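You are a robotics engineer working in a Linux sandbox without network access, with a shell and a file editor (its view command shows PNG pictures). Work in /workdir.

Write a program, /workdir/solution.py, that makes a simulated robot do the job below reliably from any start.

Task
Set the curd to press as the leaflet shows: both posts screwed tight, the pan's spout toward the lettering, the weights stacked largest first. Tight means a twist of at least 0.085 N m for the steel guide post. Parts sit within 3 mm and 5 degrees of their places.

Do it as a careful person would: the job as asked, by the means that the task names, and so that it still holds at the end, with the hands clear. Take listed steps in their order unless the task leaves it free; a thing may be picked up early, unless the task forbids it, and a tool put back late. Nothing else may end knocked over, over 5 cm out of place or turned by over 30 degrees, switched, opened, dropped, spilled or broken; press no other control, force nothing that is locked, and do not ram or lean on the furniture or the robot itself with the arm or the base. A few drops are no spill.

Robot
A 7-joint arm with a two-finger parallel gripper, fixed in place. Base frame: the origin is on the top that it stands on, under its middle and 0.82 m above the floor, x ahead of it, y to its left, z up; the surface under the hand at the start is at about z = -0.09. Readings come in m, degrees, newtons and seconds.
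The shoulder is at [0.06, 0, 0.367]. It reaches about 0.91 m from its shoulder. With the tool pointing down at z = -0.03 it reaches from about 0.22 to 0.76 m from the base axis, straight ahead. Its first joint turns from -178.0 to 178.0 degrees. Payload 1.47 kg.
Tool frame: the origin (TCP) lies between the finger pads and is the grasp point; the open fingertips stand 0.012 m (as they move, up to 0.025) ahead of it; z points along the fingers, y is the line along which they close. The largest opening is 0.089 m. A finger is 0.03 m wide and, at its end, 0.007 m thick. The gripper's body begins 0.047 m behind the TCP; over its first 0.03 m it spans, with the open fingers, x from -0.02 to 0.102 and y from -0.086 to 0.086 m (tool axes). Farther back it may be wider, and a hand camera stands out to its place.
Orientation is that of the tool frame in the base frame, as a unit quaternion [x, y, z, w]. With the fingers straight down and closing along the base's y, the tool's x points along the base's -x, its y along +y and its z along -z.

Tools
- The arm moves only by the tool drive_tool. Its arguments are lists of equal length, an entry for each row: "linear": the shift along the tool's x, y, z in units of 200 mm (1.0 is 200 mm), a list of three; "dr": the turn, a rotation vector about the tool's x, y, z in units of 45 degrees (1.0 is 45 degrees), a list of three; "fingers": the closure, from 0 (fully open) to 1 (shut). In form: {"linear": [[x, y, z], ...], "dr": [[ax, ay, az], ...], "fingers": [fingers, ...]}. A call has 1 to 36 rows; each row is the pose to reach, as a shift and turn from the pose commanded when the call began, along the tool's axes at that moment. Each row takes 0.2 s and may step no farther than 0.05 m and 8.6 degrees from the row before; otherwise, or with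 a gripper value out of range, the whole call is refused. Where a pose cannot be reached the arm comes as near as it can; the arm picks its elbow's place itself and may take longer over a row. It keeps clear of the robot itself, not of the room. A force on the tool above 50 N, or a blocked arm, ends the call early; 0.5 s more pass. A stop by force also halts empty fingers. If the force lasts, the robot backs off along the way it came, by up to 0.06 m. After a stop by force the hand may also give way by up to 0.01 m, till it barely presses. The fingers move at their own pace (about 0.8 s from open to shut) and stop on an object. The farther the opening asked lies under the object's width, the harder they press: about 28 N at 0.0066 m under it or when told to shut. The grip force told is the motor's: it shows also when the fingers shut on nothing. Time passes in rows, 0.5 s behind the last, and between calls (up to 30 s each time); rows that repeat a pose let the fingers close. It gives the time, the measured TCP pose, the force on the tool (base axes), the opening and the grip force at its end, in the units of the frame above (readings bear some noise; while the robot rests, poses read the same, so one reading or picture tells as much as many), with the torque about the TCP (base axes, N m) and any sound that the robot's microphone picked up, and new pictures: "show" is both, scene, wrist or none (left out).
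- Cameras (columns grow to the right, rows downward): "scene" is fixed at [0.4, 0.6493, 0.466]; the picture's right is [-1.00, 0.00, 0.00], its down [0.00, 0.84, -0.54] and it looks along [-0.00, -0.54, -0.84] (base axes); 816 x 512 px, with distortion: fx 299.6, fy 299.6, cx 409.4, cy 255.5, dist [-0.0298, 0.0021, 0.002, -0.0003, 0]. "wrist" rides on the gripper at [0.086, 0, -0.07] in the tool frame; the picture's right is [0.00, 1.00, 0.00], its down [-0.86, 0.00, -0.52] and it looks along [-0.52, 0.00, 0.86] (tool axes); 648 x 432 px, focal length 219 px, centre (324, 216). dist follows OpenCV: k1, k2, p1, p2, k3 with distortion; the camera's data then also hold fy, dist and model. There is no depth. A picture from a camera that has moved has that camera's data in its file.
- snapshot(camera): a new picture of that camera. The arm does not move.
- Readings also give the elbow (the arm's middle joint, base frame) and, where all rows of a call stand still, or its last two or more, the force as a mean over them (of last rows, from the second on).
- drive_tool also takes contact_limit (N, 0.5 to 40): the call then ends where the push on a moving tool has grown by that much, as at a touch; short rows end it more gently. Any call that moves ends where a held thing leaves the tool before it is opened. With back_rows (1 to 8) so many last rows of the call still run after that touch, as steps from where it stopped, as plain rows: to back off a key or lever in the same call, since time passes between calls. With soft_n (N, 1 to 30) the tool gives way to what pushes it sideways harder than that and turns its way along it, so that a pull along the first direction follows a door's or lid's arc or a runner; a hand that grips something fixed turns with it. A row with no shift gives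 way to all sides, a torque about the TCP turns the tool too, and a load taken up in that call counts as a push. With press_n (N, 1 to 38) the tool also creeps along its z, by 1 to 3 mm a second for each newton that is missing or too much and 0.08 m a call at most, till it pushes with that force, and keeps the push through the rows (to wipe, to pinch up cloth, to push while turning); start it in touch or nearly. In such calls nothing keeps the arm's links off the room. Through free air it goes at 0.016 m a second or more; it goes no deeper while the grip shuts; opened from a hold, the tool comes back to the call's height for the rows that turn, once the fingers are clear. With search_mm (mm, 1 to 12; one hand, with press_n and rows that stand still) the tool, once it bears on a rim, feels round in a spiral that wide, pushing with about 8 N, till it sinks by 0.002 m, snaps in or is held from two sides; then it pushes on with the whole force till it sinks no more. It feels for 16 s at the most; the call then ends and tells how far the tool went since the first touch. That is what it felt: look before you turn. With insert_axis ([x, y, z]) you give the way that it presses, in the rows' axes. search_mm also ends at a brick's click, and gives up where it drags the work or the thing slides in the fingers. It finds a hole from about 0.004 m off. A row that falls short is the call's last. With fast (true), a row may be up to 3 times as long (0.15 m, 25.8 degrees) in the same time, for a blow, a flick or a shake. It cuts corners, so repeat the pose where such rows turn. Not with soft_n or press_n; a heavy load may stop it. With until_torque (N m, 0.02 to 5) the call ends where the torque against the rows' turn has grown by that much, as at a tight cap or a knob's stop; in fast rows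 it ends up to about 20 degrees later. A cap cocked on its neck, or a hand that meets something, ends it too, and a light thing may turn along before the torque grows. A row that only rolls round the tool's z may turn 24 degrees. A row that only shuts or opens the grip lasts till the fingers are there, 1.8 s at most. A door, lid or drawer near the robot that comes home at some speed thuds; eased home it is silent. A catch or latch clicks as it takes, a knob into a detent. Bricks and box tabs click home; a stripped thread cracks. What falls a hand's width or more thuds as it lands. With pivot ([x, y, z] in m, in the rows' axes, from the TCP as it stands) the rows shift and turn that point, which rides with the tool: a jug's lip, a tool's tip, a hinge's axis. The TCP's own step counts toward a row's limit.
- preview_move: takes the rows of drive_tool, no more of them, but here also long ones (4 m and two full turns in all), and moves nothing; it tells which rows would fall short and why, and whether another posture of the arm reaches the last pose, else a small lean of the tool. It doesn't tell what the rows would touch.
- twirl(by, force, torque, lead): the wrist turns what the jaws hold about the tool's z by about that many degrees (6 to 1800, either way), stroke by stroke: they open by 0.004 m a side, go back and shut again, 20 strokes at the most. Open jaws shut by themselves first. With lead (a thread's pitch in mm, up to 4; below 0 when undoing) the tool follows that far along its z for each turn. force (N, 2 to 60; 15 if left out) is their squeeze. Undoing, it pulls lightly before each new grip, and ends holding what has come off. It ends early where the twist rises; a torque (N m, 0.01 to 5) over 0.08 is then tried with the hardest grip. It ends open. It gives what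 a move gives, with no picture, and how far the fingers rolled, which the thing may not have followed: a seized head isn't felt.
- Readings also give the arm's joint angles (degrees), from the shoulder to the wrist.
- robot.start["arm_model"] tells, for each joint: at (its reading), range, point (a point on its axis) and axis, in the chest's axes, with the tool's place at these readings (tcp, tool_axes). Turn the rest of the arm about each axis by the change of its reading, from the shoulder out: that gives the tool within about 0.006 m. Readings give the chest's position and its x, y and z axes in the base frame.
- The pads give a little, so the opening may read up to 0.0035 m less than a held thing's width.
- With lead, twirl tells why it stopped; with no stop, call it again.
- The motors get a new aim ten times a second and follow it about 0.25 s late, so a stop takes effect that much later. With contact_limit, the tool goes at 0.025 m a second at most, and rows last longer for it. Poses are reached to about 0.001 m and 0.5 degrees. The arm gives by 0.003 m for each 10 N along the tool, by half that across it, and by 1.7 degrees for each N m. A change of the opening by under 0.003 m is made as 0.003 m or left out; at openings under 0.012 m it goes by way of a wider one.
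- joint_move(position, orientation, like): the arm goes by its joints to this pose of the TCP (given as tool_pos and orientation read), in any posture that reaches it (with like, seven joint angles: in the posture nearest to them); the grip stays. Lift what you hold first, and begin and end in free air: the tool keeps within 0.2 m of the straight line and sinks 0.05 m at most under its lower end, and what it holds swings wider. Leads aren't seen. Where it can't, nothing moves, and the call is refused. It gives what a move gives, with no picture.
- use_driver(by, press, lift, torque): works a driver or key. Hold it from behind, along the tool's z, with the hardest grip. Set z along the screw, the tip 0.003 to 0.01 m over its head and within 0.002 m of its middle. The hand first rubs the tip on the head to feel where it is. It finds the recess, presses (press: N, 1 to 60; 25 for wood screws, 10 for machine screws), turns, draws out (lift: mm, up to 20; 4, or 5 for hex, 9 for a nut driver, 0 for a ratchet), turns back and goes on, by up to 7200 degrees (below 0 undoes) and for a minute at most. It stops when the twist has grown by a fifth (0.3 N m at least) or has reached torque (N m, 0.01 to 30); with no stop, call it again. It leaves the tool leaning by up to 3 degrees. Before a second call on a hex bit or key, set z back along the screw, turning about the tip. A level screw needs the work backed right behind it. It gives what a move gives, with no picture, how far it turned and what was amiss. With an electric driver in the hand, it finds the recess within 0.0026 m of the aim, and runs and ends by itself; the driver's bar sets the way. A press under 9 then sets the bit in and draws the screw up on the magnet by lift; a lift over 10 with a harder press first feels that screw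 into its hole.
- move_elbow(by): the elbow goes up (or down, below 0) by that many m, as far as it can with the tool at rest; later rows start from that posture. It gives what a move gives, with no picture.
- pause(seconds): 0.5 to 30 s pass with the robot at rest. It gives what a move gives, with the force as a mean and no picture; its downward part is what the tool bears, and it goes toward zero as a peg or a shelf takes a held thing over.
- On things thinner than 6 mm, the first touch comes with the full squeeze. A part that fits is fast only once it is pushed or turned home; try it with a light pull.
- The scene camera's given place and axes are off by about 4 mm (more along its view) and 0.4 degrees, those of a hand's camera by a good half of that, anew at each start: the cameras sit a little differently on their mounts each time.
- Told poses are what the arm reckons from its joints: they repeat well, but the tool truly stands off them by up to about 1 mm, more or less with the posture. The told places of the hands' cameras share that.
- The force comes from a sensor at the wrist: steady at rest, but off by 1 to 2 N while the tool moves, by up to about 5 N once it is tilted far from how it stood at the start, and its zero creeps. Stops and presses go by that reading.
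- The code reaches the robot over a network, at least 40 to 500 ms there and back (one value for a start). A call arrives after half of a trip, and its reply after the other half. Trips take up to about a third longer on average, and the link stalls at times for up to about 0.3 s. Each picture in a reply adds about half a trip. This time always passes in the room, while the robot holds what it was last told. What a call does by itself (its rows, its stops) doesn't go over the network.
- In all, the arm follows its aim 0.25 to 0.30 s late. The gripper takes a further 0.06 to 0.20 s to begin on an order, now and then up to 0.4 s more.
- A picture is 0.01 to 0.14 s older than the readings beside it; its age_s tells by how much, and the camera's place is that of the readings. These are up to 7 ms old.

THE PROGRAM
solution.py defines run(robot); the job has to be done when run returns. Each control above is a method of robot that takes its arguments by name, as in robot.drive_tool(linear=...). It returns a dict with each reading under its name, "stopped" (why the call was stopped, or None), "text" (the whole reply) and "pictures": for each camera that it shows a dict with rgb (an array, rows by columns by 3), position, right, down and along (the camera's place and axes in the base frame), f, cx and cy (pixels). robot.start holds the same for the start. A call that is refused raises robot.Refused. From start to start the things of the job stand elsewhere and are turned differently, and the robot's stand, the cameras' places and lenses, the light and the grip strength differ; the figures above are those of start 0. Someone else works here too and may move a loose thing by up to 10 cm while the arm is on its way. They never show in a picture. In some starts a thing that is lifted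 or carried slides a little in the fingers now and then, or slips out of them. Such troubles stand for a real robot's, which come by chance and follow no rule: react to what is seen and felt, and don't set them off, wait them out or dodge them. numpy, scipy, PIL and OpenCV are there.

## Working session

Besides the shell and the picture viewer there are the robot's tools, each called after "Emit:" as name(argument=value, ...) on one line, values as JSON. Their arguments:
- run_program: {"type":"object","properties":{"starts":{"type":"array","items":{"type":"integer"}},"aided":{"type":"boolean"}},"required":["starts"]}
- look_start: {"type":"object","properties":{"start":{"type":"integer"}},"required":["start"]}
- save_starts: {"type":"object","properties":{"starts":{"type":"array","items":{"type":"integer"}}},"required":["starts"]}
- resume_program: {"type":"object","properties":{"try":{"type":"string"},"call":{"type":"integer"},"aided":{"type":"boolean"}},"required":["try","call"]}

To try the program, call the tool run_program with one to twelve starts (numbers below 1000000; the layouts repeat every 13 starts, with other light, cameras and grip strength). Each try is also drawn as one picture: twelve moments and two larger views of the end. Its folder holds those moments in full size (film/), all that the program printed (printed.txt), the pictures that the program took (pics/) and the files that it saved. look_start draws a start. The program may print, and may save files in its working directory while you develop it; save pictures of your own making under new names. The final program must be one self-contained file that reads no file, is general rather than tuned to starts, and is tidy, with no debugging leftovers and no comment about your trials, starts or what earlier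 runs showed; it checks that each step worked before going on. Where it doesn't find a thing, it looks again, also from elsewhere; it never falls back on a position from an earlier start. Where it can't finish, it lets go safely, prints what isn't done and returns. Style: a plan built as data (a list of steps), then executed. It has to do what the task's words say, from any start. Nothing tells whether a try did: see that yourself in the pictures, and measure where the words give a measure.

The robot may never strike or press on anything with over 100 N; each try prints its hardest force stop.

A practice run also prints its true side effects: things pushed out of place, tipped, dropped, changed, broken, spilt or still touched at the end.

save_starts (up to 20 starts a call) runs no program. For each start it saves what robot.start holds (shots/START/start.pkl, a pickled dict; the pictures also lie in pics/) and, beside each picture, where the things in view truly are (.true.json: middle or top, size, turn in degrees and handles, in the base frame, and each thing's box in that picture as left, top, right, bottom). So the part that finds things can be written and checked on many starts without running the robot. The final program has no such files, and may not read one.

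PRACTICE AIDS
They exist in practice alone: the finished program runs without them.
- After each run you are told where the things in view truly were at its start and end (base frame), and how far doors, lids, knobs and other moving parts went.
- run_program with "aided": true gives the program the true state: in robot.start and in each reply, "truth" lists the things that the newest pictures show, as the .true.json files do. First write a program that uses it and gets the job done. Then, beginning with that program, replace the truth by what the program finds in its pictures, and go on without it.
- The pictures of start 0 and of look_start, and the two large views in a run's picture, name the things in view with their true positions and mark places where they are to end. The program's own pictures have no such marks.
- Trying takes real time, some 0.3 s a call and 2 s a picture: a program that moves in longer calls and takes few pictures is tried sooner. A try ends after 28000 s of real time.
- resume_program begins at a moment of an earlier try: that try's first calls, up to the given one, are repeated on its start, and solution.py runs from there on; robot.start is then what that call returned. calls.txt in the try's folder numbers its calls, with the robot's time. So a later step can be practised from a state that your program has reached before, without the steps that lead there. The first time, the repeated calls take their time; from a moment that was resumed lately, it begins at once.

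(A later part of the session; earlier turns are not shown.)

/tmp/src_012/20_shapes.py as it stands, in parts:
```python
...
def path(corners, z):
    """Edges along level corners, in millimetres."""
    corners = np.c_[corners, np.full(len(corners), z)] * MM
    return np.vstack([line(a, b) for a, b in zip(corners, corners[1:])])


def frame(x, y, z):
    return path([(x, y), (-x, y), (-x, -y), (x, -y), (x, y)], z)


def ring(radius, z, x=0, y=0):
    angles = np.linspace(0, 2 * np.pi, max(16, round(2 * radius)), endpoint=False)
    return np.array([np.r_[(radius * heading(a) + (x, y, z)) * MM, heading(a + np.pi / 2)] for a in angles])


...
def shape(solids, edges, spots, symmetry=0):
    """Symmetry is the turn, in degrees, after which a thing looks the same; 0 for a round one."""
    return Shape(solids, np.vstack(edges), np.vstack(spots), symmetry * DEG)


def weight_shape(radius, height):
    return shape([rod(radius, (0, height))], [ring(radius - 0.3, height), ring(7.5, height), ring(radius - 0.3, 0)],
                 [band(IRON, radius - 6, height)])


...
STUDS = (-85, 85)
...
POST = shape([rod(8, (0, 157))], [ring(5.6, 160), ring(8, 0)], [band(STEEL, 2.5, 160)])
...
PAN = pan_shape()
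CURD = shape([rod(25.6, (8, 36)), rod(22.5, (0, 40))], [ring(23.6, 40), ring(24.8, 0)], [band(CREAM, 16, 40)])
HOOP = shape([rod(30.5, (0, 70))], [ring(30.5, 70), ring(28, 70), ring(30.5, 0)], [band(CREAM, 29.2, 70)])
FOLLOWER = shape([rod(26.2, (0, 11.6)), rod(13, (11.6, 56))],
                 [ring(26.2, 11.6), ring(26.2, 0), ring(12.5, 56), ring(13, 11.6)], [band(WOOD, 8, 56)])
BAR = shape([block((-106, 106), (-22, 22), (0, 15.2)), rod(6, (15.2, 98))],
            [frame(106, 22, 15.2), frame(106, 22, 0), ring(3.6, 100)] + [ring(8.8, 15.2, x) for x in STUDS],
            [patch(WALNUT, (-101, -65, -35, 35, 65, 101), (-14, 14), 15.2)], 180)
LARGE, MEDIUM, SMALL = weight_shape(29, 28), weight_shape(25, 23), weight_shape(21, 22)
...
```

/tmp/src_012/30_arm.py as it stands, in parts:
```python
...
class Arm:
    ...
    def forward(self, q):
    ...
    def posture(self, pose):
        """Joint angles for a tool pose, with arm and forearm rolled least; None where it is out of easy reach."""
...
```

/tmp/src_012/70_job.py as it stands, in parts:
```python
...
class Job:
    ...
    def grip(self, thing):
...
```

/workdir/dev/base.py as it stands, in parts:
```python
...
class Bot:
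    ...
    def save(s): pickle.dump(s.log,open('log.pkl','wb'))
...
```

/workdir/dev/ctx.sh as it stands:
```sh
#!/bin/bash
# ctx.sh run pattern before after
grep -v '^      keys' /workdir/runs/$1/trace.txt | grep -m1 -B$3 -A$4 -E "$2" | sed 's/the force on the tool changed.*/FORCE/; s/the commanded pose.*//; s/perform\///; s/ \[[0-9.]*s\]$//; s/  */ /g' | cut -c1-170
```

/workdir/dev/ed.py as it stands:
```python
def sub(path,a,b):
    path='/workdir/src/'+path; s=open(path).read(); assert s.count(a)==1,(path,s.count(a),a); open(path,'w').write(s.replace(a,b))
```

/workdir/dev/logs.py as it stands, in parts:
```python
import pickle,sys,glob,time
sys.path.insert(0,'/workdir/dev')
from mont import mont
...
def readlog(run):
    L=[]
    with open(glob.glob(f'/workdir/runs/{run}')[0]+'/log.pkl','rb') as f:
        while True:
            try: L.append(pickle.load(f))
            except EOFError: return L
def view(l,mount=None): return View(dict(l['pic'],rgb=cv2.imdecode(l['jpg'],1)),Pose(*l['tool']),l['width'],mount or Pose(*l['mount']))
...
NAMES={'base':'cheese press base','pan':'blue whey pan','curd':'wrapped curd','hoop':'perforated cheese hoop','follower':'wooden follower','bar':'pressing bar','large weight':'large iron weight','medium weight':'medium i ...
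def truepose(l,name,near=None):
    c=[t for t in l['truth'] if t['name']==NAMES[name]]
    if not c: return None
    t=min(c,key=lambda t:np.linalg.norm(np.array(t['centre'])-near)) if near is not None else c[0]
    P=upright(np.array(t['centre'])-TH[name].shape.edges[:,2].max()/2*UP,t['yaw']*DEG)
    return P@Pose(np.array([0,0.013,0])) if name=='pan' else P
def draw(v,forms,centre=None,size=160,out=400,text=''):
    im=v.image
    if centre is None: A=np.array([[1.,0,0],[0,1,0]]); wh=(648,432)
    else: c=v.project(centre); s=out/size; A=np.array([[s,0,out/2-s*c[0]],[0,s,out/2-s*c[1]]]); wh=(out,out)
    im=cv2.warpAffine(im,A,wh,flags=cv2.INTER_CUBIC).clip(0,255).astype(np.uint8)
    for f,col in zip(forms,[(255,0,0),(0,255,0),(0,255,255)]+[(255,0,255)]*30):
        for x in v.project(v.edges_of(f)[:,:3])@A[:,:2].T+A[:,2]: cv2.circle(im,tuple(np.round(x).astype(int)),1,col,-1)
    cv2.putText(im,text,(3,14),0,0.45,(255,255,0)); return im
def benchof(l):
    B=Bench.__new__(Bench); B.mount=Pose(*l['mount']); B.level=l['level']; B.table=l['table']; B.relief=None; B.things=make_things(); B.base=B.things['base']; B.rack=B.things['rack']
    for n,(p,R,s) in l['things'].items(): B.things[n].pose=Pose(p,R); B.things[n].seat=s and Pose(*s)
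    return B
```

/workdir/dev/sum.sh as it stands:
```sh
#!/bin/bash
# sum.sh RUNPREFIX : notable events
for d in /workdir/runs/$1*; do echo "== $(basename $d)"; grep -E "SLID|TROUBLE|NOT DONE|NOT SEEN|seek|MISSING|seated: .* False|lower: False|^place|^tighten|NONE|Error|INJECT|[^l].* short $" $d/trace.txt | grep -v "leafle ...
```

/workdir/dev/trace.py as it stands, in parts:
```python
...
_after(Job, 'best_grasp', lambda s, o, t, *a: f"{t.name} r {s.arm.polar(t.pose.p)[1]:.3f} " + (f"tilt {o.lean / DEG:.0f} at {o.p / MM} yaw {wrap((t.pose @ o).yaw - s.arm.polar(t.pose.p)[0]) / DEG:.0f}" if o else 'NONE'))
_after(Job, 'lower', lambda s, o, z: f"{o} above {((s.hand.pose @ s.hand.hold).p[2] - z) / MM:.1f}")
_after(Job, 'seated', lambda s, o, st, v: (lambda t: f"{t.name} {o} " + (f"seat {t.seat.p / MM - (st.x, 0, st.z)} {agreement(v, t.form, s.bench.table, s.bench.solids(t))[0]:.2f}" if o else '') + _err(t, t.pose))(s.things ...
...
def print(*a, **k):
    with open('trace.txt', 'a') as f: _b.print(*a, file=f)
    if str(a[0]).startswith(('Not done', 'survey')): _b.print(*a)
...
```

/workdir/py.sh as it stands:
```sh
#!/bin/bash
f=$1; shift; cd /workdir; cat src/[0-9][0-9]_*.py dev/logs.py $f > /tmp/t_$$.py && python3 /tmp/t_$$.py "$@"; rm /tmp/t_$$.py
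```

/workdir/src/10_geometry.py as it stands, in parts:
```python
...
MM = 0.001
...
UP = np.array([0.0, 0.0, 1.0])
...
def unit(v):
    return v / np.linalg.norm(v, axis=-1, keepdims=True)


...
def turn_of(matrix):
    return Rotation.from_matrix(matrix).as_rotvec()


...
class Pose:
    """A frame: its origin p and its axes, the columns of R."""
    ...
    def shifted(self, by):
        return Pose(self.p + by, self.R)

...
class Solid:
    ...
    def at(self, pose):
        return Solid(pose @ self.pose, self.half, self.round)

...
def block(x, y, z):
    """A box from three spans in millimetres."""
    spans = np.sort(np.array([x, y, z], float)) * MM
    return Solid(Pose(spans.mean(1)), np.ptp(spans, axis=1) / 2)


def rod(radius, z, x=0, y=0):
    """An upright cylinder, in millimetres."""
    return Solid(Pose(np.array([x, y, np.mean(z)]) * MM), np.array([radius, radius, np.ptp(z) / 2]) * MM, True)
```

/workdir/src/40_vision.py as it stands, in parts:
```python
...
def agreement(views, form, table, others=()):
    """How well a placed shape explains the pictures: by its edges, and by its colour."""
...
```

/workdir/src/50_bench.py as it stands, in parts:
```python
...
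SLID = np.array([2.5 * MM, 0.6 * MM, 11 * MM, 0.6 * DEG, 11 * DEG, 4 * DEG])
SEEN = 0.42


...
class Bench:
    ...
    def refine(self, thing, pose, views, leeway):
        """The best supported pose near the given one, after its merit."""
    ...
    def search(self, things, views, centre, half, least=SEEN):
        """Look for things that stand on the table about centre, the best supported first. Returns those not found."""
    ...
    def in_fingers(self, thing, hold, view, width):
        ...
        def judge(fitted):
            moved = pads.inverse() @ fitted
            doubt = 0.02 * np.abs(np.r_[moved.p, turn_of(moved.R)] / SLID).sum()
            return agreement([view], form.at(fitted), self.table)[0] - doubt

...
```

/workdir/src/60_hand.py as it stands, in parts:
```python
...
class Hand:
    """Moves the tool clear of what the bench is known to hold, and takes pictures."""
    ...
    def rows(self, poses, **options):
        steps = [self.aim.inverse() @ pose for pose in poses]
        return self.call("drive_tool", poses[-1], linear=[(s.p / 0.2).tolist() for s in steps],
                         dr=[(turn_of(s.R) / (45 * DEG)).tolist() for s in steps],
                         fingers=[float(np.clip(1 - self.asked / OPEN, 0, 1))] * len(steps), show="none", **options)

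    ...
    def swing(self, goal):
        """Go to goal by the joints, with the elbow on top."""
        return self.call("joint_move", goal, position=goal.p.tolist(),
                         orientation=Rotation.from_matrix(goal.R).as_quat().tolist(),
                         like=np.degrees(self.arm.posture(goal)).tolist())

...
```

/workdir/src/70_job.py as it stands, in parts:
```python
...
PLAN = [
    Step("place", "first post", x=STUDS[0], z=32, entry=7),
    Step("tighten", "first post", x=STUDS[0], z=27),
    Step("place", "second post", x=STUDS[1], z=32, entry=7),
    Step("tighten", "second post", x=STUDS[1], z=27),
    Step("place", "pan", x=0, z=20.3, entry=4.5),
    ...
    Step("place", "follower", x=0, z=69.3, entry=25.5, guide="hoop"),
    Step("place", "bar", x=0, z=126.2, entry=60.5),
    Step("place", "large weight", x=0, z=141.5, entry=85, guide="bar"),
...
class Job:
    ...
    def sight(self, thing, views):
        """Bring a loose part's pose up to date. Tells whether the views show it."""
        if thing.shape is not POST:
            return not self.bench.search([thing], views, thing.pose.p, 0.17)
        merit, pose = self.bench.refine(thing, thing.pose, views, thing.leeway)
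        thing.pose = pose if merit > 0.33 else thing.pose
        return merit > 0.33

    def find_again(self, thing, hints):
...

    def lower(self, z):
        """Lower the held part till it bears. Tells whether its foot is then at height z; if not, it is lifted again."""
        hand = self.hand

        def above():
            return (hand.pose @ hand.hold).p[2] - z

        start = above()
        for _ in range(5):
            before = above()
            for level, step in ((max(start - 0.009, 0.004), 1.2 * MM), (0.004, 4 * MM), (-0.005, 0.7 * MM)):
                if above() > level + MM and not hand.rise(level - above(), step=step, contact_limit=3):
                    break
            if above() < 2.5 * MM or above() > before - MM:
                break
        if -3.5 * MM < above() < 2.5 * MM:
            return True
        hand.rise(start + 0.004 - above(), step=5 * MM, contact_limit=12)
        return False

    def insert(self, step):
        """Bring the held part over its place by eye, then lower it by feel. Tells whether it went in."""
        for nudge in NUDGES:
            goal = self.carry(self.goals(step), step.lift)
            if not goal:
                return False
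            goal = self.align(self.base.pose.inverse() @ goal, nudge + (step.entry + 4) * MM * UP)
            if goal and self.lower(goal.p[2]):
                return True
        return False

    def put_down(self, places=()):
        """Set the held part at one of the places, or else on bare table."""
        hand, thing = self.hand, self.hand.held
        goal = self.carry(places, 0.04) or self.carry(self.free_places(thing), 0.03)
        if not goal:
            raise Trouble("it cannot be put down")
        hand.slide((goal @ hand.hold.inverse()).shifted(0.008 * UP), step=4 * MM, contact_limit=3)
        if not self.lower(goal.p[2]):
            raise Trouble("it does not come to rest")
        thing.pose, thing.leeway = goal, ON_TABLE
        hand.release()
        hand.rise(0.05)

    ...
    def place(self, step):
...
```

```bash
free -m; ps aux --sort=-%mem | head -5 | cut -c1-150; cat /tmp/r[12].txt
```

```text
               total        used        free      shared  buff/cache   available
Mem:            3984         952        2584          13         670        3032
Swap:              0           0           0
USER       PID %CPU %MEM    VSZ   RSS TTY      STAT START   TIME COMMAND
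root         1  0.4  0.3  65460 13324 ?        S<Ll 05:34   0:54 /process_api --firecracker-init --addr 0.0.0.0:2024 --max-ws-buffer-size 32768 --bloc
agent     4422  0.0  0.1   7112  4236 ?        R    09:00   0:00 ps aux --sort=-%mem
./py.sh: line 2:  4398 Killed                     python3 /tmp/t_$$.py "$@"
small weight 311 mean shift [-0.06  0.07  0.  ]
    [ 7.5 22. ] -> [ 7.54 22.73] n 3238 support 0.82
    [20.7  0. ] -> [20.77  1.27] n 3739 support 0.85
    [20.7 22. ] -> [20.77 21.83] n 7518 support 0.82
pan 490 mean shift [-0.1   0.06  0.01]
    [0. 0.] -> [-0.26  0.28] n 20 support 0.94
    [0. 4.] -> [0.06 4.09] n 20971 support 0.79
    [ 0. 10.] -> [0.08 9.8 ] n 9952 support 0.80
    [ 0.  12.5] -> [ 0.01 12.13] n 7734 support 0.77
    [ 0. 22.] -> [-0.08 21.98] n 68695 support 0.90
bar 469 mean shift [-0.07  0.04 -0.01]
    [0. 0.] -> [-0.17  0.82] n 22030 support 0.85
    [ 0.  15.2] -> [-0.16 16.18] n 53922 support 0.85
    [  0. 100.] -> [ -0.1  100.39] n 2992 support 0.73
```

```bash
cd /workdir && sleep 20; cat /tmp/r3.txt; export OMP_NUM_THREADS=1; for n in hoop large medium; do timeout 100 ./py.sh dev/rings.py $n; done
```

```text
first post 1214 mean shift [-0.01  0.    0.  ]
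    [  5.6 160. ] -> [  5.56 160.4 ] n 6115 support 0.72
    [8. 0.] -> [7.71 0.26] n 2818 support 0.80
hoop 490 mean shift [-0.04  0.03 -0.  ]
    [28. 70.] -> [27.99 70.55] n 11509 support 0.90
    [30.5  0. ] -> [30.56  0.92] n 8291 support 0.75
    [30.5 70. ] -> [30.52 70.47] n 12429 support 0.89
large weight 359 mean shift [-0.03  0.01 -0.  ]
    [ 7.5 28. ] -> [ 7.62 28.31] n 2396 support 0.82
    [28.7  0. ] -> [28.76  1.2 ] n 6086 support 0.73
    [28.7 28. ] -> [28.43 27.82] n 10751 support 0.72
medium weight 349 mean shift [-0.05  0.01 -0.  ]
    [ 7.5 23. ] -> [ 7.59 23.47] n 3251 support 0.81
    [24.7  0. ] -> [24.76  1.35] n 5329 support 0.80
    [24.7 23. ] -> [24.5  23.05] n 10075 support 0.77
```

```bash
cd /workdir && python3 - <<'EOF'
import sys; sys.path.insert(0,'/workdir/dev')
from ed import sub
S='20_shapes.py'
sub(S,"[ring(radius - 0.3, height), ring(7.5, height), ring(radius - 0.3, 0)]","[ring(radius - 0.4, height - 0.5), ring(7.6, height), ring(radius - 0.25, 0.9)]")
sub(S,"[ring(23.6, 40), ring(24.8, 0)]","[ring(23.7, 40), ring(25.3, 1.7)]")
sub(S,"[ring(30.5, 70), ring(28, 70), ring(30.5, 0)]","[ring(30.5, 70), ring(28, 70), ring(30.5, 0.5)]")
sub(S,"[ring(26.2, 11.6), ring(26.2, 0), ring(12.5, 56), ring(13, 11.6)]","[ring(26.1, 11.4), ring(26.2, 0.9), ring(12.6, 55.4), ring(12.9, 12.9)]")
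sub(S,"[rod(26.2, (0, 11.6)), rod(13, (11.6, 56))]","[rod(26.2, (0.6, 11.6)), rod(13, (11.6, 55.6))]")
sub(S,"[block((-106, 106), (-22, 22), (0, 15.2)), rod(6, (15.2, 98))]","[block((-106, 106), (-22, 22), (0, 15.8)), rod(6, (15.8, 98))]")
sub(S,"[frame(106, 22, 15.2), frame(106, 22, 0), ring(3.6, 100)] + [ring(8.8, 15.2, x) for x in STUDS]","[frame(105.8, 21.8, 15.8), frame(105.8, 21.8, 0.4), ring(3.6, 100)] + [ring(8.8, 15.8, x) for x in STUDS]")
sub(S,"(-14, 14), 15.2)","(-14, 14), 15.8)")
sub(S,"shape([rod(radius, (0, height))], ","shape([rod(radius - 0.15, (0.5, height - 0.2))],\n                 ")
sub('50_bench.py',"doubt = 0.02 * np.abs(np.r_[moved.p, turn_of(moved.R)] / SLID).sum()","doubt = 0.02 * np.abs(np.r_[moved.p, turn_of(moved.R)] / SLID).sum() + 0.03 * max(moved.p[2] / MM, 0)")
J='70_job.py'
sub(J,'''    def lower(self, z):
        """Lower the held part till it bears. Tells whether its foot is then at height z; if not, it is lifted again."""''','''    def lower(self, z, slack):
        """Lower the held part till it bears. Tells whether its foot is then near height z; if not, it is lifted again."""''')
sub(J,'''        start = above()
''','''        start, near = above(), slack + 1.5 * MM
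''')
sub(J,"((max(start - 0.009, 0.004), 1.2 * MM), (0.004, 4 * MM), (-0.005, 0.7 * MM))","((max(start - 0.009, near), 1.2 * MM), (near, 4 * MM), (-near - MM, 0.7 * MM))")
sub(J,"if above() < 2.5 * MM or above() > before - MM:","if above() < slack or above() > before - MM:")
sub(J,"if -3.5 * MM < above() < 2.5 * MM:","if -slack - MM < above() < slack:")
sub(J,"if goal and self.lower(goal.p[2]):","if goal and self.lower(goal.p[2], 2.5 * MM):")
sub(J,"shifted(0.008 * UP), step=4 * MM, contact_limit=3)\n        if not self.lower(goal.p[2]):","shifted(0.01 * UP), step=4 * MM, contact_limit=3)\n        if not self.lower(goal.p[2], 7 * MM):")
sub(J,'x=0, z=126.2, entry=60.5','x=0, z=125.6, entry=61')
EOF
dev/ctx.sh 013_start21 "search: curd MISSING" 16 3; dev/sum.sh 013_start2[1568] 150 40 | tail -n +12 | grep -v "^ *TROUBLE"
```

```text
 440.9 joint overview/views_from p [622.6 140.5 241.1] miss [ 0. -0.7 -0. ] F [-0.2, 0.7, 0.1] w 88.8 g 0.0 
 view 48
 442.8 joint overview/views_from p [428.1 92.3 240.4] miss [-0.5 -0.2 -0.7] F [0.0, 0.5, 0.1] w 88.8 g 0.0 
 view 49
 444.4 joint overview/views_from p [373.7 213.4 240.3] miss [-1.1 0.4 -0.8] F [-0.3, 0.4, 0.5] w 88.8 g 0.0 
 view 50
 446.2 joint overview/views_from p [540.1 324.5 240.5] miss [-0.3 -0.6 -0.6] F [0.0, 0.2, 0.0] w 88.8 g 0.1 
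 view 51
 seek: curd True 0.78 at [628.6 253.1 -88.9] loose False err [-0.4 1.1 1.1] lean 0.0/0
 best_grasp: curd r 0.622 tilt 0 at [ 0. 0. 34.5] yaw 6
 454.0 drive take/reach_for p [540.1 324.5 240.5] miss [-0.3 -0.6 -0.6] F [0.2, 0.6, 0.1] w 71.6 g 0.1 
 456.5 joint take/reach_for p [628.4 254.3 36.2] miss [-0.2 1.2 0.6] F [0.1, 0.5, 0.2] w 71.6 g 0.0 
 view 52
 search: curd 0.56 err [0.4 0.5 2.5] lean 0.1/0
 461.4 drive take/reach_for p [629.1 253.2 -12.8] miss [-0.3 0.7 0.2] F [0.2, 0.3, 0.3] w 71.6 g 0.0 
 view 53
 search: curd MISSING
place curd: it is not where it was
 464.9 drive attempt/back_off p [629.2 252.2 36.5] miss [-0.2 -0.3 -0.5] F [0.2, 0.4, 0.4] w 71.6 g 0.0 
 attempt: place curd try 2 NOT DONE t=465
place small weight: it slipped out of the fingers
 attempt: place small weight try 1 NOT DONE t=798
 seek: small weight True 0.67 at [ 754.1 -367.3 -88.9] loose False err [0.1 0.7 1.1] lean 0.0/0
 in_fingers: small weight 0.81 hold [-11. -0.2 33.1] [30.8 -0. ] err [-2.4 0.7 -3.1] lean 3.6/1 SLID
== 013_start25
 in_fingers: pan 0.84 hold [-3.8 46.8 46.9] [37.3 0. ] err [-0.7 -0.1 -1. ] lean 18.6/19 yaw 0.3 SLID
 attempt: place pan try 1 NOT DONE t=439
place hoop: it slipped out of the fingers
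 attempt: place hoop try 1 NOT DONE t=572
 seek: hoop True 0.75 at [ 236.8 -209.2 -0.7] loose False err [-1.2 -0.2 -0.7] lean 0.0/0
 in_fingers: large weight 0.84 hold [-0.3 0.8 46.2] [-1.6 -0.1] err [-1. -0.5 -1.2] lean 0.7/0 SLID
== 013_start26
 in_fingers: curd 0.69 hold [-0.5 -0.3 39.6] [-0.8 -0.1] err [ 0. -0.3 0.9] lean 1.0/1 SLID
 in_fingers: bar 0.82 hold [ 2.3 -0.1 95.1] [-1.7 0. ] err [-0.2 0.4 1.5] lean 1.4/1 yaw -0.3 SLID
place large weight: it slipped out of the fingers
 attempt: place large weight try 1 NOT DONE t=620
 seek: large weight True 0.85 at [295.9 433.1 -89.2] loose False err [-0.1 0.1 0.8] lean 0.0/0
 in_fingers: large weight 0.73 hold [-0.7 -0.3 48.9] [1. 0.] err [-1.2 1.1 -0.7] lean 1.2/1 SLID
== 013_start28
place first post: it slipped out of the fingers
 attempt: place first post try 1 NOT DONE t=107
 seek: first post True 0.36 at [789.5 190.7 -80.9] loose False err [-10.1 6.3 1.1] lean 90.0/90
 best_grasp: pan r 0.779 NONE
 attempt: place pan try 1 NOT DONE t=459
 search: follower MISSING
place follower: it is not where it was
 attempt: place follower try 1 NOT DONE t=611
 seek: follower True 0.57 at [812.1 137.6 -89.6] loose False err [-0.9 0.6 0.4] lean 0.0/0
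 best_grasp: follower r 0.765 NONE
 attempt: place follower try 2 NOT DONE t=661
```

```bash
cd /workdir && cat > /tmp/a.py <<'EOF'
L=readlog('013_start21'); ims=[]
for i in (45,52,53):
    l=L[i]; v=view(l); T=truepose(l,'curd'); B=benchof(l)
    print(i,l['where'],[ (t['centre'],t['tilt']) for t in l['truth'] if 'wrapped' in t['name']],agreement([v],CURD.at(T),l['table']))
    ims.append(draw(v,[CURD.at(T)],T.place([0,0,.025]),130,330,'%d'%i))
L=readlog('013_start28'); k=[i for i,l in enumerate(L) if 'overview' in l['where']][6:]
print(k,[(i,l['where']) for i,l in enumerate(L)][k[3]:k[3]+8])
for i in (k[0],k[3]+1,k[3]+2):
    l=L[i]; v=view(l); P=Pose(*L[k[3]+2]['things']['first post'][:2])
    ims.append(draw(v,[POST.at(P)],P.place([0,0,.08]),260,330,'%d'%i))
from PIL import Image
Image.fromarray(np.vstack([np.hstack(ims[:3]),np.hstack(ims[3:])])).save('/tmp/a.png')
EOF
./py.sh /tmp/a.py; dev/ctx.sh 013_start28 "seek: first post" 0 40 | grep -v "drive\|joint\|view"
```

```text
45 place/withdraw [([0.628, 0.254, -0.07], 0)] (np.float64(0.0), np.float64(0.0))
52 take/reach_for [([0.629, 0.252, -0.07], 0)] (np.float64(0.7140359297637162), np.float64(0.5816100377302903))
53 take/reach_for [([0.629, 0.252, -0.07], 0)] (np.float64(0.5575173947131385), np.float64(0.4911766510743361))
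[18, 19, 20, 21, 76, 77, 78, 79] [(21, 'overview/views_from'), (22, 'take/reach_for'), (23, 'take/reach_for'), (24, 'take/regard'), (25, 'carry/regard'), (26, 'carry/regard'), (27, 'carry/regard'), (28, 'align/regard')]
 seek: first post True 0.36 at [789.5 190.7 -80.9] loose False err [-10.1 6.3 1.1] lean 90.0/90
 best_grasp: first post r 0.754 tilt 45 at [ 0. 21.8 111.8] yaw 44
 sight: first post True 0.36 err [-5. 2.2 1.7] lean 89.9/90
 sight: first post True 0.36 err [-5.5 1.9 0.5] lean 89.9/90
 in_fingers: first post 0.74 hold [63.7 0. 94.6] [-40.5 -0.1] err [-0.7 -0.2 1.5] lean 89.8/90
 in_fingers: first post 0.89 hold [63.6 -0.2 94.9] [-40.4 0. ] err [-0.9 0.2 1. ] lean 89.7/90
 in_fingers: first post 0.70 hold [62.4 -0.1 95.8] [-40. -0.] err [ 0.4 -0.1 1.2] lean 0.4/1
 in_fingers: first post 0.68 hold [62.3 -0. 95.8] [-40. -0.1] err [0.8 0.2 2.4] lean 0.8/1
 in_fingers: first post 0.68 hold [62.2 0. 95.9] [-40. -0.1] err [0.7 0.2 1.4] lean 0.8/1
 follow_press: 0.86 err [-0.1 0.5 -0.2] lean 0.0/0 yaw -0.1
 in_fingers: first post 0.65 hold [62.2 -0. 96. ] [-40. -0.1] err [ 0. -0.4 2.1] lean 0.2/1
 follow_press: 0.87 err [-0.2 0.1 0. ] lean 0.0/0 yaw -0.1
 lower: True above 1.6
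 follow_press: 0.83 err [0.3 0.2 0. ] lean 0.0/0 yaw -0.0
 seated: first post True seat [ 0.6 0.1 -0.1] 0.75 err [-0.3 0.9 0.5] lean 0.1/0
 attempt: place first post try 2 done t=162
```

View /tmp/a.png

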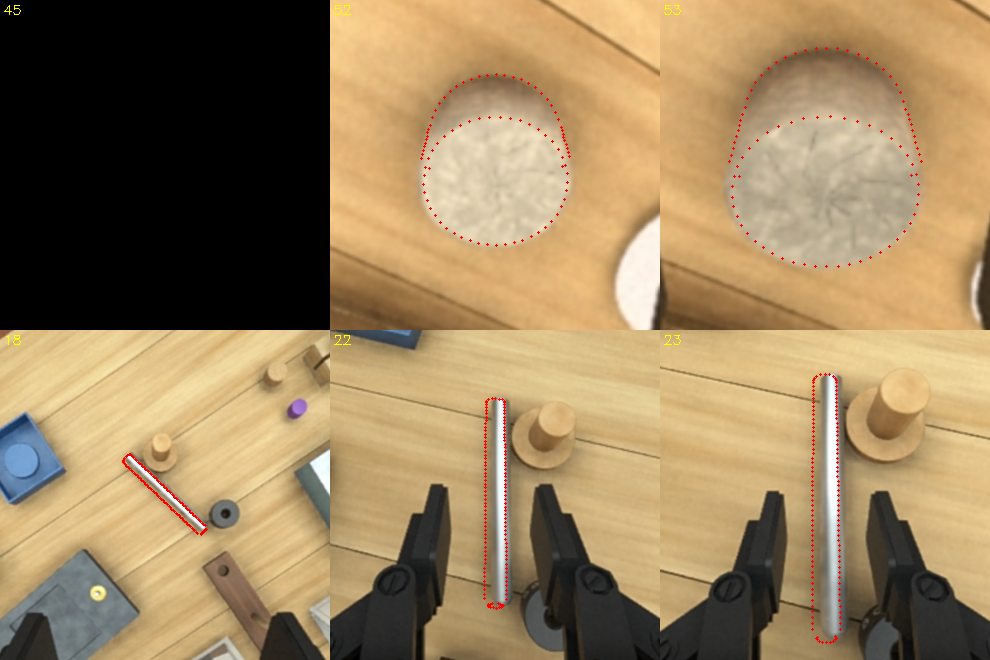

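```bash
cd /workdir && python3 - <<'EOF'
import sys; sys.path.insert(0,'/workdir/dev')
from ed import sub
J='70_job.py'
sub(J,'''        if thing.shape is not POST:
            return not self.bench.search([thing], views, thing.pose.p, 0.17)
        merit, pose = self.bench.refine(thing, thing.pose, views, thing.leeway)
        thing.pose = pose if merit > 0.33 else thing.pose
        return merit > 0.33
''','''        if thing.shape is not POST and not self.bench.search([thing], views, thing.pose.p, 0.17):
            return True
        merit, pose = self.bench.refine(thing, thing.pose, views, thing.leeway)
        if merit > FAINT:
            thing.pose = pose
        return merit > FAINT
''')
sub('50_bench.py',"SEEN = 0.42\n","# The merit that it takes to find a thing, and to confirm it where it is known to be.\nSEEN, FAINT = 0.42, 0.28\n")
EOF
cat > dev/inject.py <<'EOF'


# ---- dev: forced drops in transit
_go = Hand.go
_INJ = {}
def _inject_go(self, stop):
    if 'parts' not in _INJ:
        rng = np.random.default_rng(int(self.robot.start['pictures']['wrist']['rgb'].sum()) % 100000)
        names = [s.part for s in PLAN if s.action == 'place']
        _INJ.update(rng=rng, parts=set(rng.choice(names, 4, replace=False)))
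    if self.held and self.held.name in _INJ['parts'] and np.hypot(*(stop.p - self.aim.p)[:2]) > 0.06:
        _INJ['parts'].remove(self.held.name); rng = _INJ['rng']
        qa, qb = np.radians(self.reading['joint angles']), self.arm.posture(stop); k = rng.uniform(0.0, 0.6)
        mid = self.arm.forward(qa + k * (qb - qa))[0]
        if k > 0.1: self.swing(mid)
        way = unit((stop.p - self.aim.p) * (1, 1, 0)); step = rng.uniform(0.008, 0.02)
        print(f'INJECT drop of {self.held.name} from {((self.pose @ self.hold).p[2] - self.bench.level) / MM:.0f} mm at {step * 5:.2f} m/s')
        self.asked = self.held.grip.parting
        self.rows([self.aim.shifted(way * step * (i + 1)) for i in range(3)])
    _go(self, stop)
Hand.go = _inject_go
EOF
./build.sh trace inject
```

```text
(no output)
```

Emit:
run_program(starts=[29,30,31,32,33,34,35,36], aided=true)

```text
start 29: the program ran to its end; ended at 225 s after 117 calls; force stops 0; side effects: none; picture: runs/014_start29/film.png
truly, at the start (base frame, m): cheese press base middle [0.553, -0.208, -0.07], turned 97.0 degrees; blue whey pan middle [0.701, -0.472, -0.079], turned 51.0 degrees; wrapped curd middle [0.465, 0.08, -0.07], turned 89.0 degrees; perforated cheese hoop middle [0.709, -0.267, -0.055], turned -22.0 degrees; wooden follower middle [0.741, -0.144, -0.062], turned 88.0 degrees; pressing bar middle [0.474, -0.474, -0.04], turned -98.0 degrees; large iron weight middle [0.545, -0.007, -0.076], turned -65.0 degrees; medium iron weight middle [0.816, 0.004, -0.079], turned 38.0 degrees; small iron weight middle [0.575, -0.474, -0.079], turned -106.0 degrees; steel guide post middle [0.546, 0.09, -0.002], turned 62.0 degrees; steel guide post middle [0.574, 0.143, -0.002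], turned 62.0 degrees; drilled post rest middle [0.56, 0.116, -0.072], turned 62.0 degrees; leaflet middle [0.318, -0.197, 0.043], turned 92.0 degrees; curd stand middle [0.673, -0.015, -0.087], turned 90.0 degrees
truly, at the end (base frame, m): cheese press base middle [0.553, -0.208, -0.07], turned 97.0 degrees; blue whey pan middle [0.701, -0.472, -0.079], turned 51.0 degrees; wrapped curd middle [0.465, 0.08, -0.07], turned 89.0 degrees; perforated cheese hoop middle [0.709, -0.267, -0.055], turned -22.0 degrees; wooden follower middle [0.741, -0.144, -0.062], turned 88.0 degrees; pressing bar middle [0.474, -0.474, -0.04], turned -98.0 degrees; large iron weight middle [0.545, -0.008, -0.076], turned -65.0 degrees; medium iron weight middle [0.816, 0.004, -0.079], turned 38.0 degrees; small iron weight middle [0.575, -0.474, -0.079], turned -106.0 degrees; steel guide post middle [0.531, -0.022, -0.054], turned -10.0 degrees; steel guide post middle [0.574, 0.143, -0.002], turned 62.0 degrees; drilled post rest middle [0.56, 0.116, -0.072], turned 62.0 degrees
Not done: place first post, tighten first post, place second post, tighten second post, place pan, place curd, place hoop, place follower, place bar, place large weight, place medium weight, place small weight

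start 30: the program ran to its end; ended at 108 s after 55 calls; force stops 0; side effects: cp post0 is still touched; picture: runs/014_start30/film.png
truly, at the start (base frame, m): cheese press base middle [0.479, 0.267, -0.07], turned 135.0 degrees; blue whey pan middle [0.664, 0.193, -0.079], turned 131.0 degrees; wrapped curd middle [0.541, 0.44, -0.07], turned 23.0 degrees; perforated cheese hoop middle [0.646, 0.38, -0.055], turned 118.0 degrees; wooden follower middle [0.733, 0.323, -0.062], turned -80.0 degrees; pressing bar middle [0.638, 0.052, -0.04], turned -47.0 degrees; large iron weight middle [0.493, 0.566, -0.076], turned 18.0 degrees; medium iron weight middle [0.322, 0.375, -0.079], turned -53.0 degrees; small iron weight middle [0.76, 0.092, -0.079], turned 39.0 degrees; steel guide post middle [0.255, 0.426, -0.002], turned 158.0 degrees; steel guide post middle [0.2, 0.449, -0.002], turned 158.0 degrees; drilled post rest middle [0.227, 0.438, -0.072], turned 158.0 degrees; curd stand middle [0.416, 0.465, -0.087], turned 135.0 degrees; leaflet middle [0.398, 0.051, 0.043], turned 127.0 degrees
truly, at the end (base frame, m): cheese press base middle [0.479, 0.267, -0.07], turned 135.0 degrees; blue whey pan middle [0.664, 0.193, -0.079], turned 131.0 degrees; wrapped curd middle [0.541, 0.44, -0.07], turned 23.0 degrees; perforated cheese hoop middle [0.646, 0.38, -0.055], turned 118.0 degrees; wooden follower middle [0.733, 0.323, -0.062], turned -80.0 degrees; pressing bar middle [0.638, 0.052, -0.04], turned -47.0 degrees; large iron weight middle [0.493, 0.566, -0.076], turned 18.0 degrees; medium iron weight middle [0.322, 0.375, -0.079], turned -53.0 degrees; small iron weight middle [0.76, 0.092, -0.079], turned 39.0 degrees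; steel guide post middle [0.54, 0.207, 0.022], turned 173.0 degrees; steel guide post middle [0.2, 0.449, -0.002], turned 157.0 degrees; leaflet middle [0.398, 0.051, 0.043], turned 127.0 degrees; curd stand middle [0.416, 0.465, -0.087], turned 135.0 degrees; drilled post rest middle [0.227, 0.438, -0.072], turned 157.0 degrees; purple cell plug middle [0.879, -0.012, -0.078], turned 135.0 degrees
CRASH ^^
  File "solution.py", line 1650, in _outer
    t0 = _time.process_time(); out = inner(self, *a, **k); text = report(self, out, *a, **k)
                                                                  ~~~~~~^^^^^^^^^^^^^^^^^^^^
TypeError: <lambda>() takes 3 positional arguments but 4 were given

start 31: the program ran to its end; ended at 154 s after 81 calls; force stops 0; side effects: cp post0 is still touched; picture: runs/014_start31/film.png
truly, at the start (base frame, m): cheese press base middle [0.465, 0.242, -0.07], turned 131.0 degrees; blue whey pan middle [0.789, 0.222, -0.079], turned 36.0 degrees; wrapped curd middle [0.413, 0.597, -0.07], turned -99.0 degrees; perforated cheese hoop middle [0.603, 0.385, -0.055], turned 122.0 degrees; wooden follower middle [0.533, 0.443, -0.062], turned -153.0 degrees; pressing bar middle [0.623, 0.063, -0.04], turned 133.0 degrees; large iron weight middle [0.329, 0.411, -0.076], turned 21.0 degrees; medium iron weight middle [0.234, 0.467, -0.079], turned 119.0 degrees; small iron weight middle [0.624, 0.164, -0.079], turned 131.0 degrees; steel guide post middle [0.161, 0.357, -0.002], turned 107.0 degrees; steel guide post middle [0.144, 0.414, -0.002], turned 107.0 degrees; leaflet middle [0.351, 0.09, 0.043], turned 135.0 degrees; leaflet middle [0.671, -0.319, 0.043], turned 135.0 degrees; hive roof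 middle [0.827, -0.177, -0.055], turned 135.0 degrees; purple cell plug middle [0.879, -0.012, -0.078], turned 135.0 degrees; sock middle [0.209, -0.253, 0.005], its own corners (two of the hem, then the upper outer ends) [[0.401, -0.227, 0.007], [0.204, -0.163, 0.002], [0.028, -0.337, 0.003], [0.09, -0.389, 0.003]], the middle of its top edge [0.256, -0.23, 0.002], 100% lying open
truly, at the end (base frame, m): cheese press base middle [0.465, 0.242, -0.07], turned 131.0 degrees; blue whey pan middle [0.789, 0.222, -0.079], turned 36.0 degrees; wrapped curd middle [0.413, 0.597, -0.07], turned -99.0 degrees; perforated cheese hoop middle [0.603, 0.385, -0.055], turned 122.0 degrees; wooden follower middle [0.533, 0.443, -0.062], turned -153.0 degrees; pressing bar middle [0.623, 0.063, -0.04], turned 133.0 degrees; large iron weight middle [0.329, 0.411, -0.076], turned 21.0 degrees; medium iron weight middle [0.234, 0.467, -0.079], turned 119.0 degrees; small iron weight middle [0.624, 0.164, -0.079], turned 131.0 degrees; steel guide post middle [0.52, 0.177, 0.022], turned 41.0 degrees; steel guide post middle [0.144, 0.414, -0.002], turned 107.0 degrees; leaflet middle [0.351, 0.09, 0.043], turned 135.0 degrees; curd stand middle [0.416, 0.465, -0.087], turned 135.0 degrees; purple cell plug middle [0.879, -0.012, -0.078], turned 135.0 degrees
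CRASH ^^
  File "solution.py", line 1650, in _outer
    t0 = _time.process_time(); out = inner(self, *a, **k); text = report(self, out, *a, **k)
                                                                  ~~~~~~^^^^^^^^^^^^^^^^^^^^
TypeError: <lambda>() takes 3 positional arguments but 4 were given

start 32: the program ran to its end; ended at 117 s after 54 calls; force stops 0; side effects: cp post1 is still touched; picture: runs/014_start32/film.png
truly, at the start (base frame, m): cheese press base middle [0.499, -0.022, 0.02], turned 136.0 degrees; blue whey pan middle [0.337, -0.196, 0.011], turned 55.0 degrees; wrapped curd middle [0.599, -0.375, 0.02], turned 96.0 degrees; perforated cheese hoop middle [0.225, -0.024, 0.035], turned 145.0 degrees; wooden follower middle [0.435, -0.35, 0.028], turned -77.0 degrees; pressing bar middle [0.301, 0.173, 0.05], turned -50.0 degrees; large iron weight middle [0.64, -0.13, 0.014], turned -54.0 degrees; medium iron weight middle [0.379, -0.072, 0.011], turned 34.0 degrees; small iron weight middle [0.242, 0.1, 0.011], turned -91.0 degrees; steel guide post middle [0.754, -0.149, 0.088], turned -77.0 degrees; steel guide post middle [0.768, -0.208, 0.088], turned -77.0 degrees; leaflet middle [0.621, 0.128, 0.133], turned -45.0 degrees
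truly, at the end (base frame, m): cheese press base middle [0.499, -0.022, 0.02], turned 136.0 degrees; blue whey pan middle [0.337, -0.196, 0.011], turned 55.0 degrees; wrapped curd middle [0.599, -0.375, 0.02], turned 96.0 degrees; perforated cheese hoop middle [0.225, -0.024, 0.035], turned 145.0 degrees; wooden follower middle [0.435, -0.35, 0.028], turned -77.0 degrees; pressing bar middle [0.301, 0.173, 0.05], turned -50.0 degrees; large iron weight middle [0.64, -0.13, 0.014], turned -54.0 degrees; medium iron weight middle [0.379, -0.072, 0.011], turned 34.0 degrees; small iron weight middle [0.242, 0.1, 0.011], turned -91.0 degrees; steel guide post middle [0.754, -0.149, 0.088], turned -77.0 degrees; steel guide post middle [0.56, -0.081, 0.112], turned -61.0 degrees; leaflet middle [0.621, 0.128, 0.133], turned -45.0 degrees; curd stand middle [0.504, -0.253, 0.003], turned -45.0 degrees; drilled post rest middle [0.761, -0.179, 0.018], turned -77.0 degrees
CRASH ^^
  File "solution.py", line 1650, in _outer
    t0 = _time.process_time(); out = inner(self, *a, **k); text = report(self, out, *a, **k)
                                                                  ~~~~~~^^^^^^^^^^^^^^^^^^^^
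TypeError: <lambda>() takes 3 positional arguments but 4 were given

start 33: the program ran to its end; ended at 138 s after 79 calls; force stops 0; side effects: cp post0 is still touched; picture: runs/014_start33/film.png
truly, at the start (base frame, m): cheese press base middle [0.468, 0.303, -0.07], turned 134.0 degrees; blue whey pan middle [0.674, 0.199, -0.079], turned -51.0 degrees; wrapped curd middle [0.412, 0.574, -0.064], turned 163.0 degrees; perforated cheese hoop middle [0.725, 0.366, -0.055], turned -155.0 degrees; wooden follower middle [0.555, 0.543, -0.062], turned -122.0 degrees; pressing bar middle [0.763, 0.132, -0.04], turned -125.0 degrees; large iron weight middle [0.152, 0.461, -0.076], turned -1.0 degrees; medium iron weight middle [0.226, 0.603, -0.079], turned -50.0 degrees; small iron weight middle [0.632, 0.315, -0.079], turned -7.0 degrees; steel guide post middle [0.295, 0.46, -0.002], turned 137.0 degrees; steel guide post middle [0.251, 0.501, -0.002], turned 137.0 degrees; drilled post rest middle [0.273, 0.481, -0.072], turned 137.0 degrees; leaflet middle [0.326, 0.182, 0.043], turned 134.0 degrees; curd stand middle [0.452, 0.587, -0.087], turned 129.0 degrees
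truly, at the end (base frame, m): cheese press base middle [0.468, 0.303, -0.07], turned 134.0 degrees; blue whey pan middle [0.674, 0.199, -0.079], turned -51.0 degrees; wrapped curd middle [0.412, 0.574, -0.064], turned 163.0 degrees; perforated cheese hoop middle [0.725, 0.366, -0.055], turned -155.0 degrees; wooden follower middle [0.555, 0.543, -0.062], turned -122.0 degrees; pressing bar middle [0.763, 0.132, -0.04], turned -125.0 degrees; large iron weight middle [0.152, 0.461, -0.076], turned -1.0 degrees; medium iron weight middle [0.226, 0.603, -0.079], turned -50.0 degrees; small iron weight middle [0.632, 0.315, -0.079], turned -7.0 degrees; steel guide post middle [0.527, 0.241, 0.022], turned 74.0 degrees; steel guide post middle [0.251, 0.501, -0.002], turned 137.0 degrees; leaflet middle [0.326, 0.182, 0.043], turned 134.0 degrees; drilled post rest middle [0.273, 0.481, -0.072], turned 137.0 degrees; curd stand middle [0.452, 0.587, -0.087], turned 129.0 degrees; purple cell plug middle [0.879, 0.059, -0.078], turned 135.0 degrees; cork bung middle [0.921, 0.101, -0.078], turned 135.0 degrees
CRASH ^^
  File "solution.py", line 1650, in _outer
    t0 = _time.process_time(); out = inner(self, *a, **k); text = report(self, out, *a, **k)
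                                                                  ~~~~~~^^^^^^^^^^^^^^^^^^^^
TypeError: <lambda>() takes 3 positional arguments but 4 were given

start 34: the program ran to its end; ended at 90 s after 56 calls; force stops 0; side effects: cp post0 is still touched; picture: runs/014_start34/film.png
truly, at the start (base frame, m): cheese press base middle [0.564, -0.07, -0.07], turned 85.0 degrees; blue whey pan middle [0.576, -0.351, -0.079], turned -14.0 degrees; wrapped curd middle [0.628, 0.254, -0.07], turned -125.0 degrees; perforated cheese hoop middle [0.803, -0.09, -0.055], turned 113.0 degrees; wooden follower middle [0.751, 0.003, -0.062], turned -134.0 degrees; pressing bar middle [0.444, -0.315, -0.04], turned -75.0 degrees; large iron weight middle [0.313, 0.256, -0.076], turned 79.0 degrees; medium iron weight middle [0.457, 0.116, -0.079], turned 111.0 degrees; small iron weight middle [0.755, -0.369, -0.079], turned -57.0 degrees; steel guide post middle [0.497, 0.201, -0.002], turned 93.0 degrees; steel guide post middle [0.493, 0.261, -0.002], turned 93.0 degrees; leaflet middle [0.279, -0.016, 0.043], turned 91.0 degrees; drilled post rest middle [0.495, 0.231, -0.072], turned 93.0 degrees; curd stand middle [0.623, 0.135, -0.087], turned 90.0 degrees
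truly, at the end (base frame, m): cheese press base middle [0.564, -0.07, -0.07], turned 85.0 degrees; blue whey pan middle [0.576, -0.351, -0.079], turned -14.0 degrees; wrapped curd middle [0.628, 0.254, -0.07], turned -125.0 degrees; perforated cheese hoop middle [0.803, -0.09, -0.055], turned 113.0 degrees; wooden follower middle [0.751, 0.003, -0.062], turned -134.0 degrees; pressing bar middle [0.444, -0.315, -0.04], turned -75.0 degrees; large iron weight middle [0.313, 0.256, -0.076], turned 79.0 degrees; medium iron weight middle [0.457, 0.116, -0.079], turned 111.0 degrees; small iron weight middle [0.755, -0.369, -0.079], turned -57.0 degrees; steel guide post middle [0.556, -0.155, 0.022], turned 13.0 degrees; steel guide post middle [0.493, 0.261, -0.002], turned 93.0 degrees; leaflet middle [0.279, -0.016, 0.043], turned 91.0 degrees; curd stand middle [0.623, 0.135, -0.087], turned 90.0 degrees; drilled post rest middle [0.495, 0.231, -0.072], turned 93.0 degrees
CRASH ^^
  File "solution.py", line 1650, in _outer
    t0 = _time.process_time(); out = inner(self, *a, **k); text = report(self, out, *a, **k)
                                                                  ~~~~~~^^^^^^^^^^^^^^^^^^^^
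TypeError: <lambda>() takes 3 positional arguments but 4 were given

start 35: the program ran to its end; ended at 130 s after 61 calls; force stops 0; side effects: cp post0 is still touched; picture: runs/014_start35/film.png
truly, at the start (base frame, m): cheese press base middle [0.487, 0.322, -0.07], turned 148.0 degrees; blue whey pan middle [0.658, 0.208, -0.079], turned 142.0 degrees; wrapped curd middle [0.445, 0.605, -0.07], turned -7.0 degrees; perforated cheese hoop middle [0.656, 0.378, -0.055], turned 149.0 degrees; wooden follower middle [0.604, 0.459, -0.062], turned -122.0 degrees; pressing bar middle [0.631, 0.065, -0.04], turned 135.0 degrees; large iron weight middle [0.318, 0.407, -0.076], turned 128.0 degrees; medium iron weight middle [0.129, 0.419, -0.079], turned 125.0 degrees; small iron weight middle [0.72, 0.129, -0.079], turned 140.0 degrees; steel guide post middle [0.281, 0.542, -0.002], turned 136.0 degrees; steel guide post middle [0.238, 0.584, -0.002], turned 136.0 degrees; leaflet middle [0.299, 0.21, 0.043], turned 135.0 degrees; leaflet middle [0.636, -0.283, 0.043], turned 135.0 degrees; hive roof middle [0.792, -0.141, -0.055], turned 135.0 degrees; purple cell plug middle [0.844, 0.023, -0.078], turned 135.0 degrees; cork bung middle [0.886, 0.066, -0.078], turned 135.0 degrees
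truly, at the end (base frame, m): cheese press base middle [0.487, 0.321, -0.07], turned 148.0 degrees; blue whey pan middle [0.658, 0.208, -0.079], turned 142.0 degrees; wrapped curd middle [0.445, 0.605, -0.07], turned -7.0 degrees; perforated cheese hoop middle [0.656, 0.378, -0.055], turned 149.0 degrees; wooden follower middle [0.604, 0.459, -0.062], turned -122.0 degrees; pressing bar middle [0.631, 0.065, -0.04], turned 135.0 degrees; large iron weight middle [0.318, 0.407, -0.076], turned 128.0 degrees; medium iron weight middle [0.129, 0.419, -0.079], turned 125.0 degrees; small iron weight middle [0.72, 0.129, -0.079], turned 140.0 degrees; steel guide post middle [0.559, 0.276, 0.022], turned 59.0 degrees; steel guide post middle [0.238, 0.584, -0.002], turned 136.0 degrees; leaflet middle [0.299, 0.21, 0.043], turned 135.0 degrees; curd stand middle [0.38, 0.501, -0.087], turned 135.0 degrees; purple cell plug middle [0.844, 0.023, -0.078], turned 135.0 degrees; drilled post rest middle [0.26, 0.563, -0.072], turned 136.0 degrees
CRASH ^^
  File "solution.py", line 1650, in _outer
    t0 = _time.process_time(); out = inner(self, *a, **k); text = report(self, out, *a, **k)
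                                                                  ~~~~~~^^^^^^^^^^^^^^^^^^^^
TypeError: <lambda>() takes 3 positional arguments but 4 were given

start 36: the program ran to its end; ended at 215 s after 117 calls; force stops 0; side effects: none; picture: runs/014_start36/film.png
truly, at the start (base frame, m): cheese press base middle [0.516, 0.288, -0.07], turned 134.0 degrees; blue whey pan middle [0.713, 0.185, -0.079], turned 106.0 degrees; wrapped curd middle [0.267, 0.562, -0.07], turned 39.0 degrees; perforated cheese hoop middle [0.671, 0.447, -0.055], turned -159.0 degrees; wooden follower middle [0.351, 0.373, -0.062], turned -118.0 degrees; pressing bar middle [0.643, 0.034, -0.04], turned 141.0 degrees; large iron weight middle [0.565, 0.494, -0.076], turned 46.0 degrees; medium iron weight middle [0.462, 0.605, -0.079], turned 117.0 degrees; small iron weight middle [0.746, 0.031, -0.079], turned -43.0 degrees; steel guide post middle [0.205, 0.4, -0.002], turned 166.0 degrees; steel guide post middle [0.147, 0.414, -0.002], turned 166.0 degrees; curd stand middle [0.416, 0.465, -0.087], turned 135.0 degrees; leaflet middle [0.298, 0.112, 0.043], turned 134.0 degrees; drilled post rest middle [0.176, 0.407, -0.072], turned 166.0 degrees
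truly, at the end (base frame, m): cheese press base middle [0.516, 0.288, -0.07], turned 134.0 degrees; blue whey pan middle [0.713, 0.185, -0.079], turned 106.0 degrees; wrapped curd middle [0.267, 0.562, -0.07], turned 39.0 degrees; perforated cheese hoop middle [0.671, 0.447, -0.055], turned -159.0 degrees; wooden follower middle [0.351, 0.373, -0.062], turned -118.0 degrees; pressing bar middle [0.643, 0.034, -0.04], turned 141.0 degrees; large iron weight middle [0.565, 0.494, -0.076], turned 46.0 degrees; medium iron weight middle [0.462, 0.605, -0.079], turned 117.0 degrees; small iron weight middle [0.746, 0.031, -0.079], turned -43.0 degrees; steel guide post middle [0.451, 0.427, -0.082], turned -71.0 degrees; steel guide post middle [0.147, 0.414, -0.002], turned 166.0 degrees; curd stand middle [0.414, 0.469, -0.087], turned 136.0 degrees
Not done: place first post, tighten first post, place second post, tighten second post, place pan, place curd, place hoop, place follower, place bar, place large weight, place medium weight, place small weight
```

```bash
cd /workdir && python3 - <<'EOF'
s=open('/workdir/dev/trace.py').read()
s=s.replace("lambda s, o, z: f\"{o} above","lambda s, o, z, *a: f\"{o} above")
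s=s.replace("out = inner(self, *a, **k); text = report(self, out, *a, **k)\n","out = inner(self, *a, **k)\n        try: text = report(self, out, *a, **k)\n        except Exception as e: text = f'report failed {e!r}'\n")
open('/workdir/dev/trace.py','w').write(s)
EOF
dev/sum.sh 014 170 12 | grep -v "attempt\|TROUBLE"; cat > /tmp/a.py <<'EOF'
ims=[]
for run in ('014_start29','014_start36'):
    L=readlog(run); k=[i for i,l in enumerate(L) if 'overview' in l['where']][6:]
    for i in k[:3]:
        l=L[i]; v=view(l); t=min([t for t in L[k[0]]['truth'] if t['name']==NAMES['first post']],key=lambda t:t['centre'][2]); print(t) if i==k[0] else 0
        ims.append(draw(v,[],np.array(t['centre']),200,330,'%d'%i))
from PIL import Image
Image.fromarray(np.vstack([np.hstack(ims[:3]),np.hstack(ims[3:])])).save('/tmp/a.png')
EOF
./py.sh /tmp/a.py
```

```text
== 014_start29
INJECT drop of first post from 75 mm at 0.07 m/s
place first post: it slipped out of the fingers
 seek: first post True 0.51 at [399.4 14.3 -80.3] loose False err [-128.9 -43.7 -26.3] lean 90.0/90
 best_grasp: first post r 0.340 NONE
place first post: there is no way to grasp it
 seek: first post True 0.53 at [398.6 15.7 -81.4] loose False err [-129.5 -42.2 -27.4] lean 90.0/90
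 best_grasp: first post r 0.339 NONE
place first post: there is no way to grasp it
== 014_start30
TypeError: <lambda>() takes 3 positional arguments but 4 were given
== 014_start31
INJECT drop of first post from 81 mm at 0.09 m/s
place first post: it slipped out of the fingers
 seek: first post True 0.75 at [270.8 350. -90.3] loose False err [-0.1 0. -0.3] lean 0.0/0
TypeError: <lambda>() takes 3 positional arguments but 4 were given
== 014_start32
TypeError: <lambda>() takes 3 positional arguments but 4 were given
== 014_start33
INJECT drop of first post from 78 mm at 0.05 m/s
place first post: it slipped out of the fingers
 seek: first post True 0.77 at [364.8 419.6 -89.7] loose False err [-0.2 -0.3 0.3] lean 0.0/0
TypeError: <lambda>() takes 3 positional arguments but 4 were given
== 014_start34
TypeError: <lambda>() takes 3 positional arguments but 4 were given
== 014_start35
TypeError: <lambda>() takes 3 positional arguments but 4 were given
== 014_start36
INJECT drop of first post from 108 mm at 0.06 m/s
place first post: it slipped out of the fingers
 seek: first post True 0.55 at [216.4 325. -82.8] loose False err [ 124.6 -146.9 -80.8] lean 90.0/0
 best_grasp: first post r 0.361 NONE
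place first post: there is no way to grasp it
 seek: first post True 0.55 at [332.4 203.7 -80.9] loose False err [ 130.2 -152.4 -79.1] lean 89.9/0
 best_grasp: first post r 0.340 NONE
place first post: there is no way to grasp it
{'name': 'steel guide post', 'centre': [0.531, -0.022, -0.054], 'size': [0.016, 0.016, 0.16], 'yaw': -10.0, 'tilt': 90, 'foot_top_z': [-0.063, -0.045]}
{'name': 'steel guide post', 'centre': [0.451, 0.427, -0.082], 'size': [0.016, 0.016, 0.16], 'yaw': -71.0, 'tilt': 90, 'foot_top_z': [-0.091, -0.072]}
```

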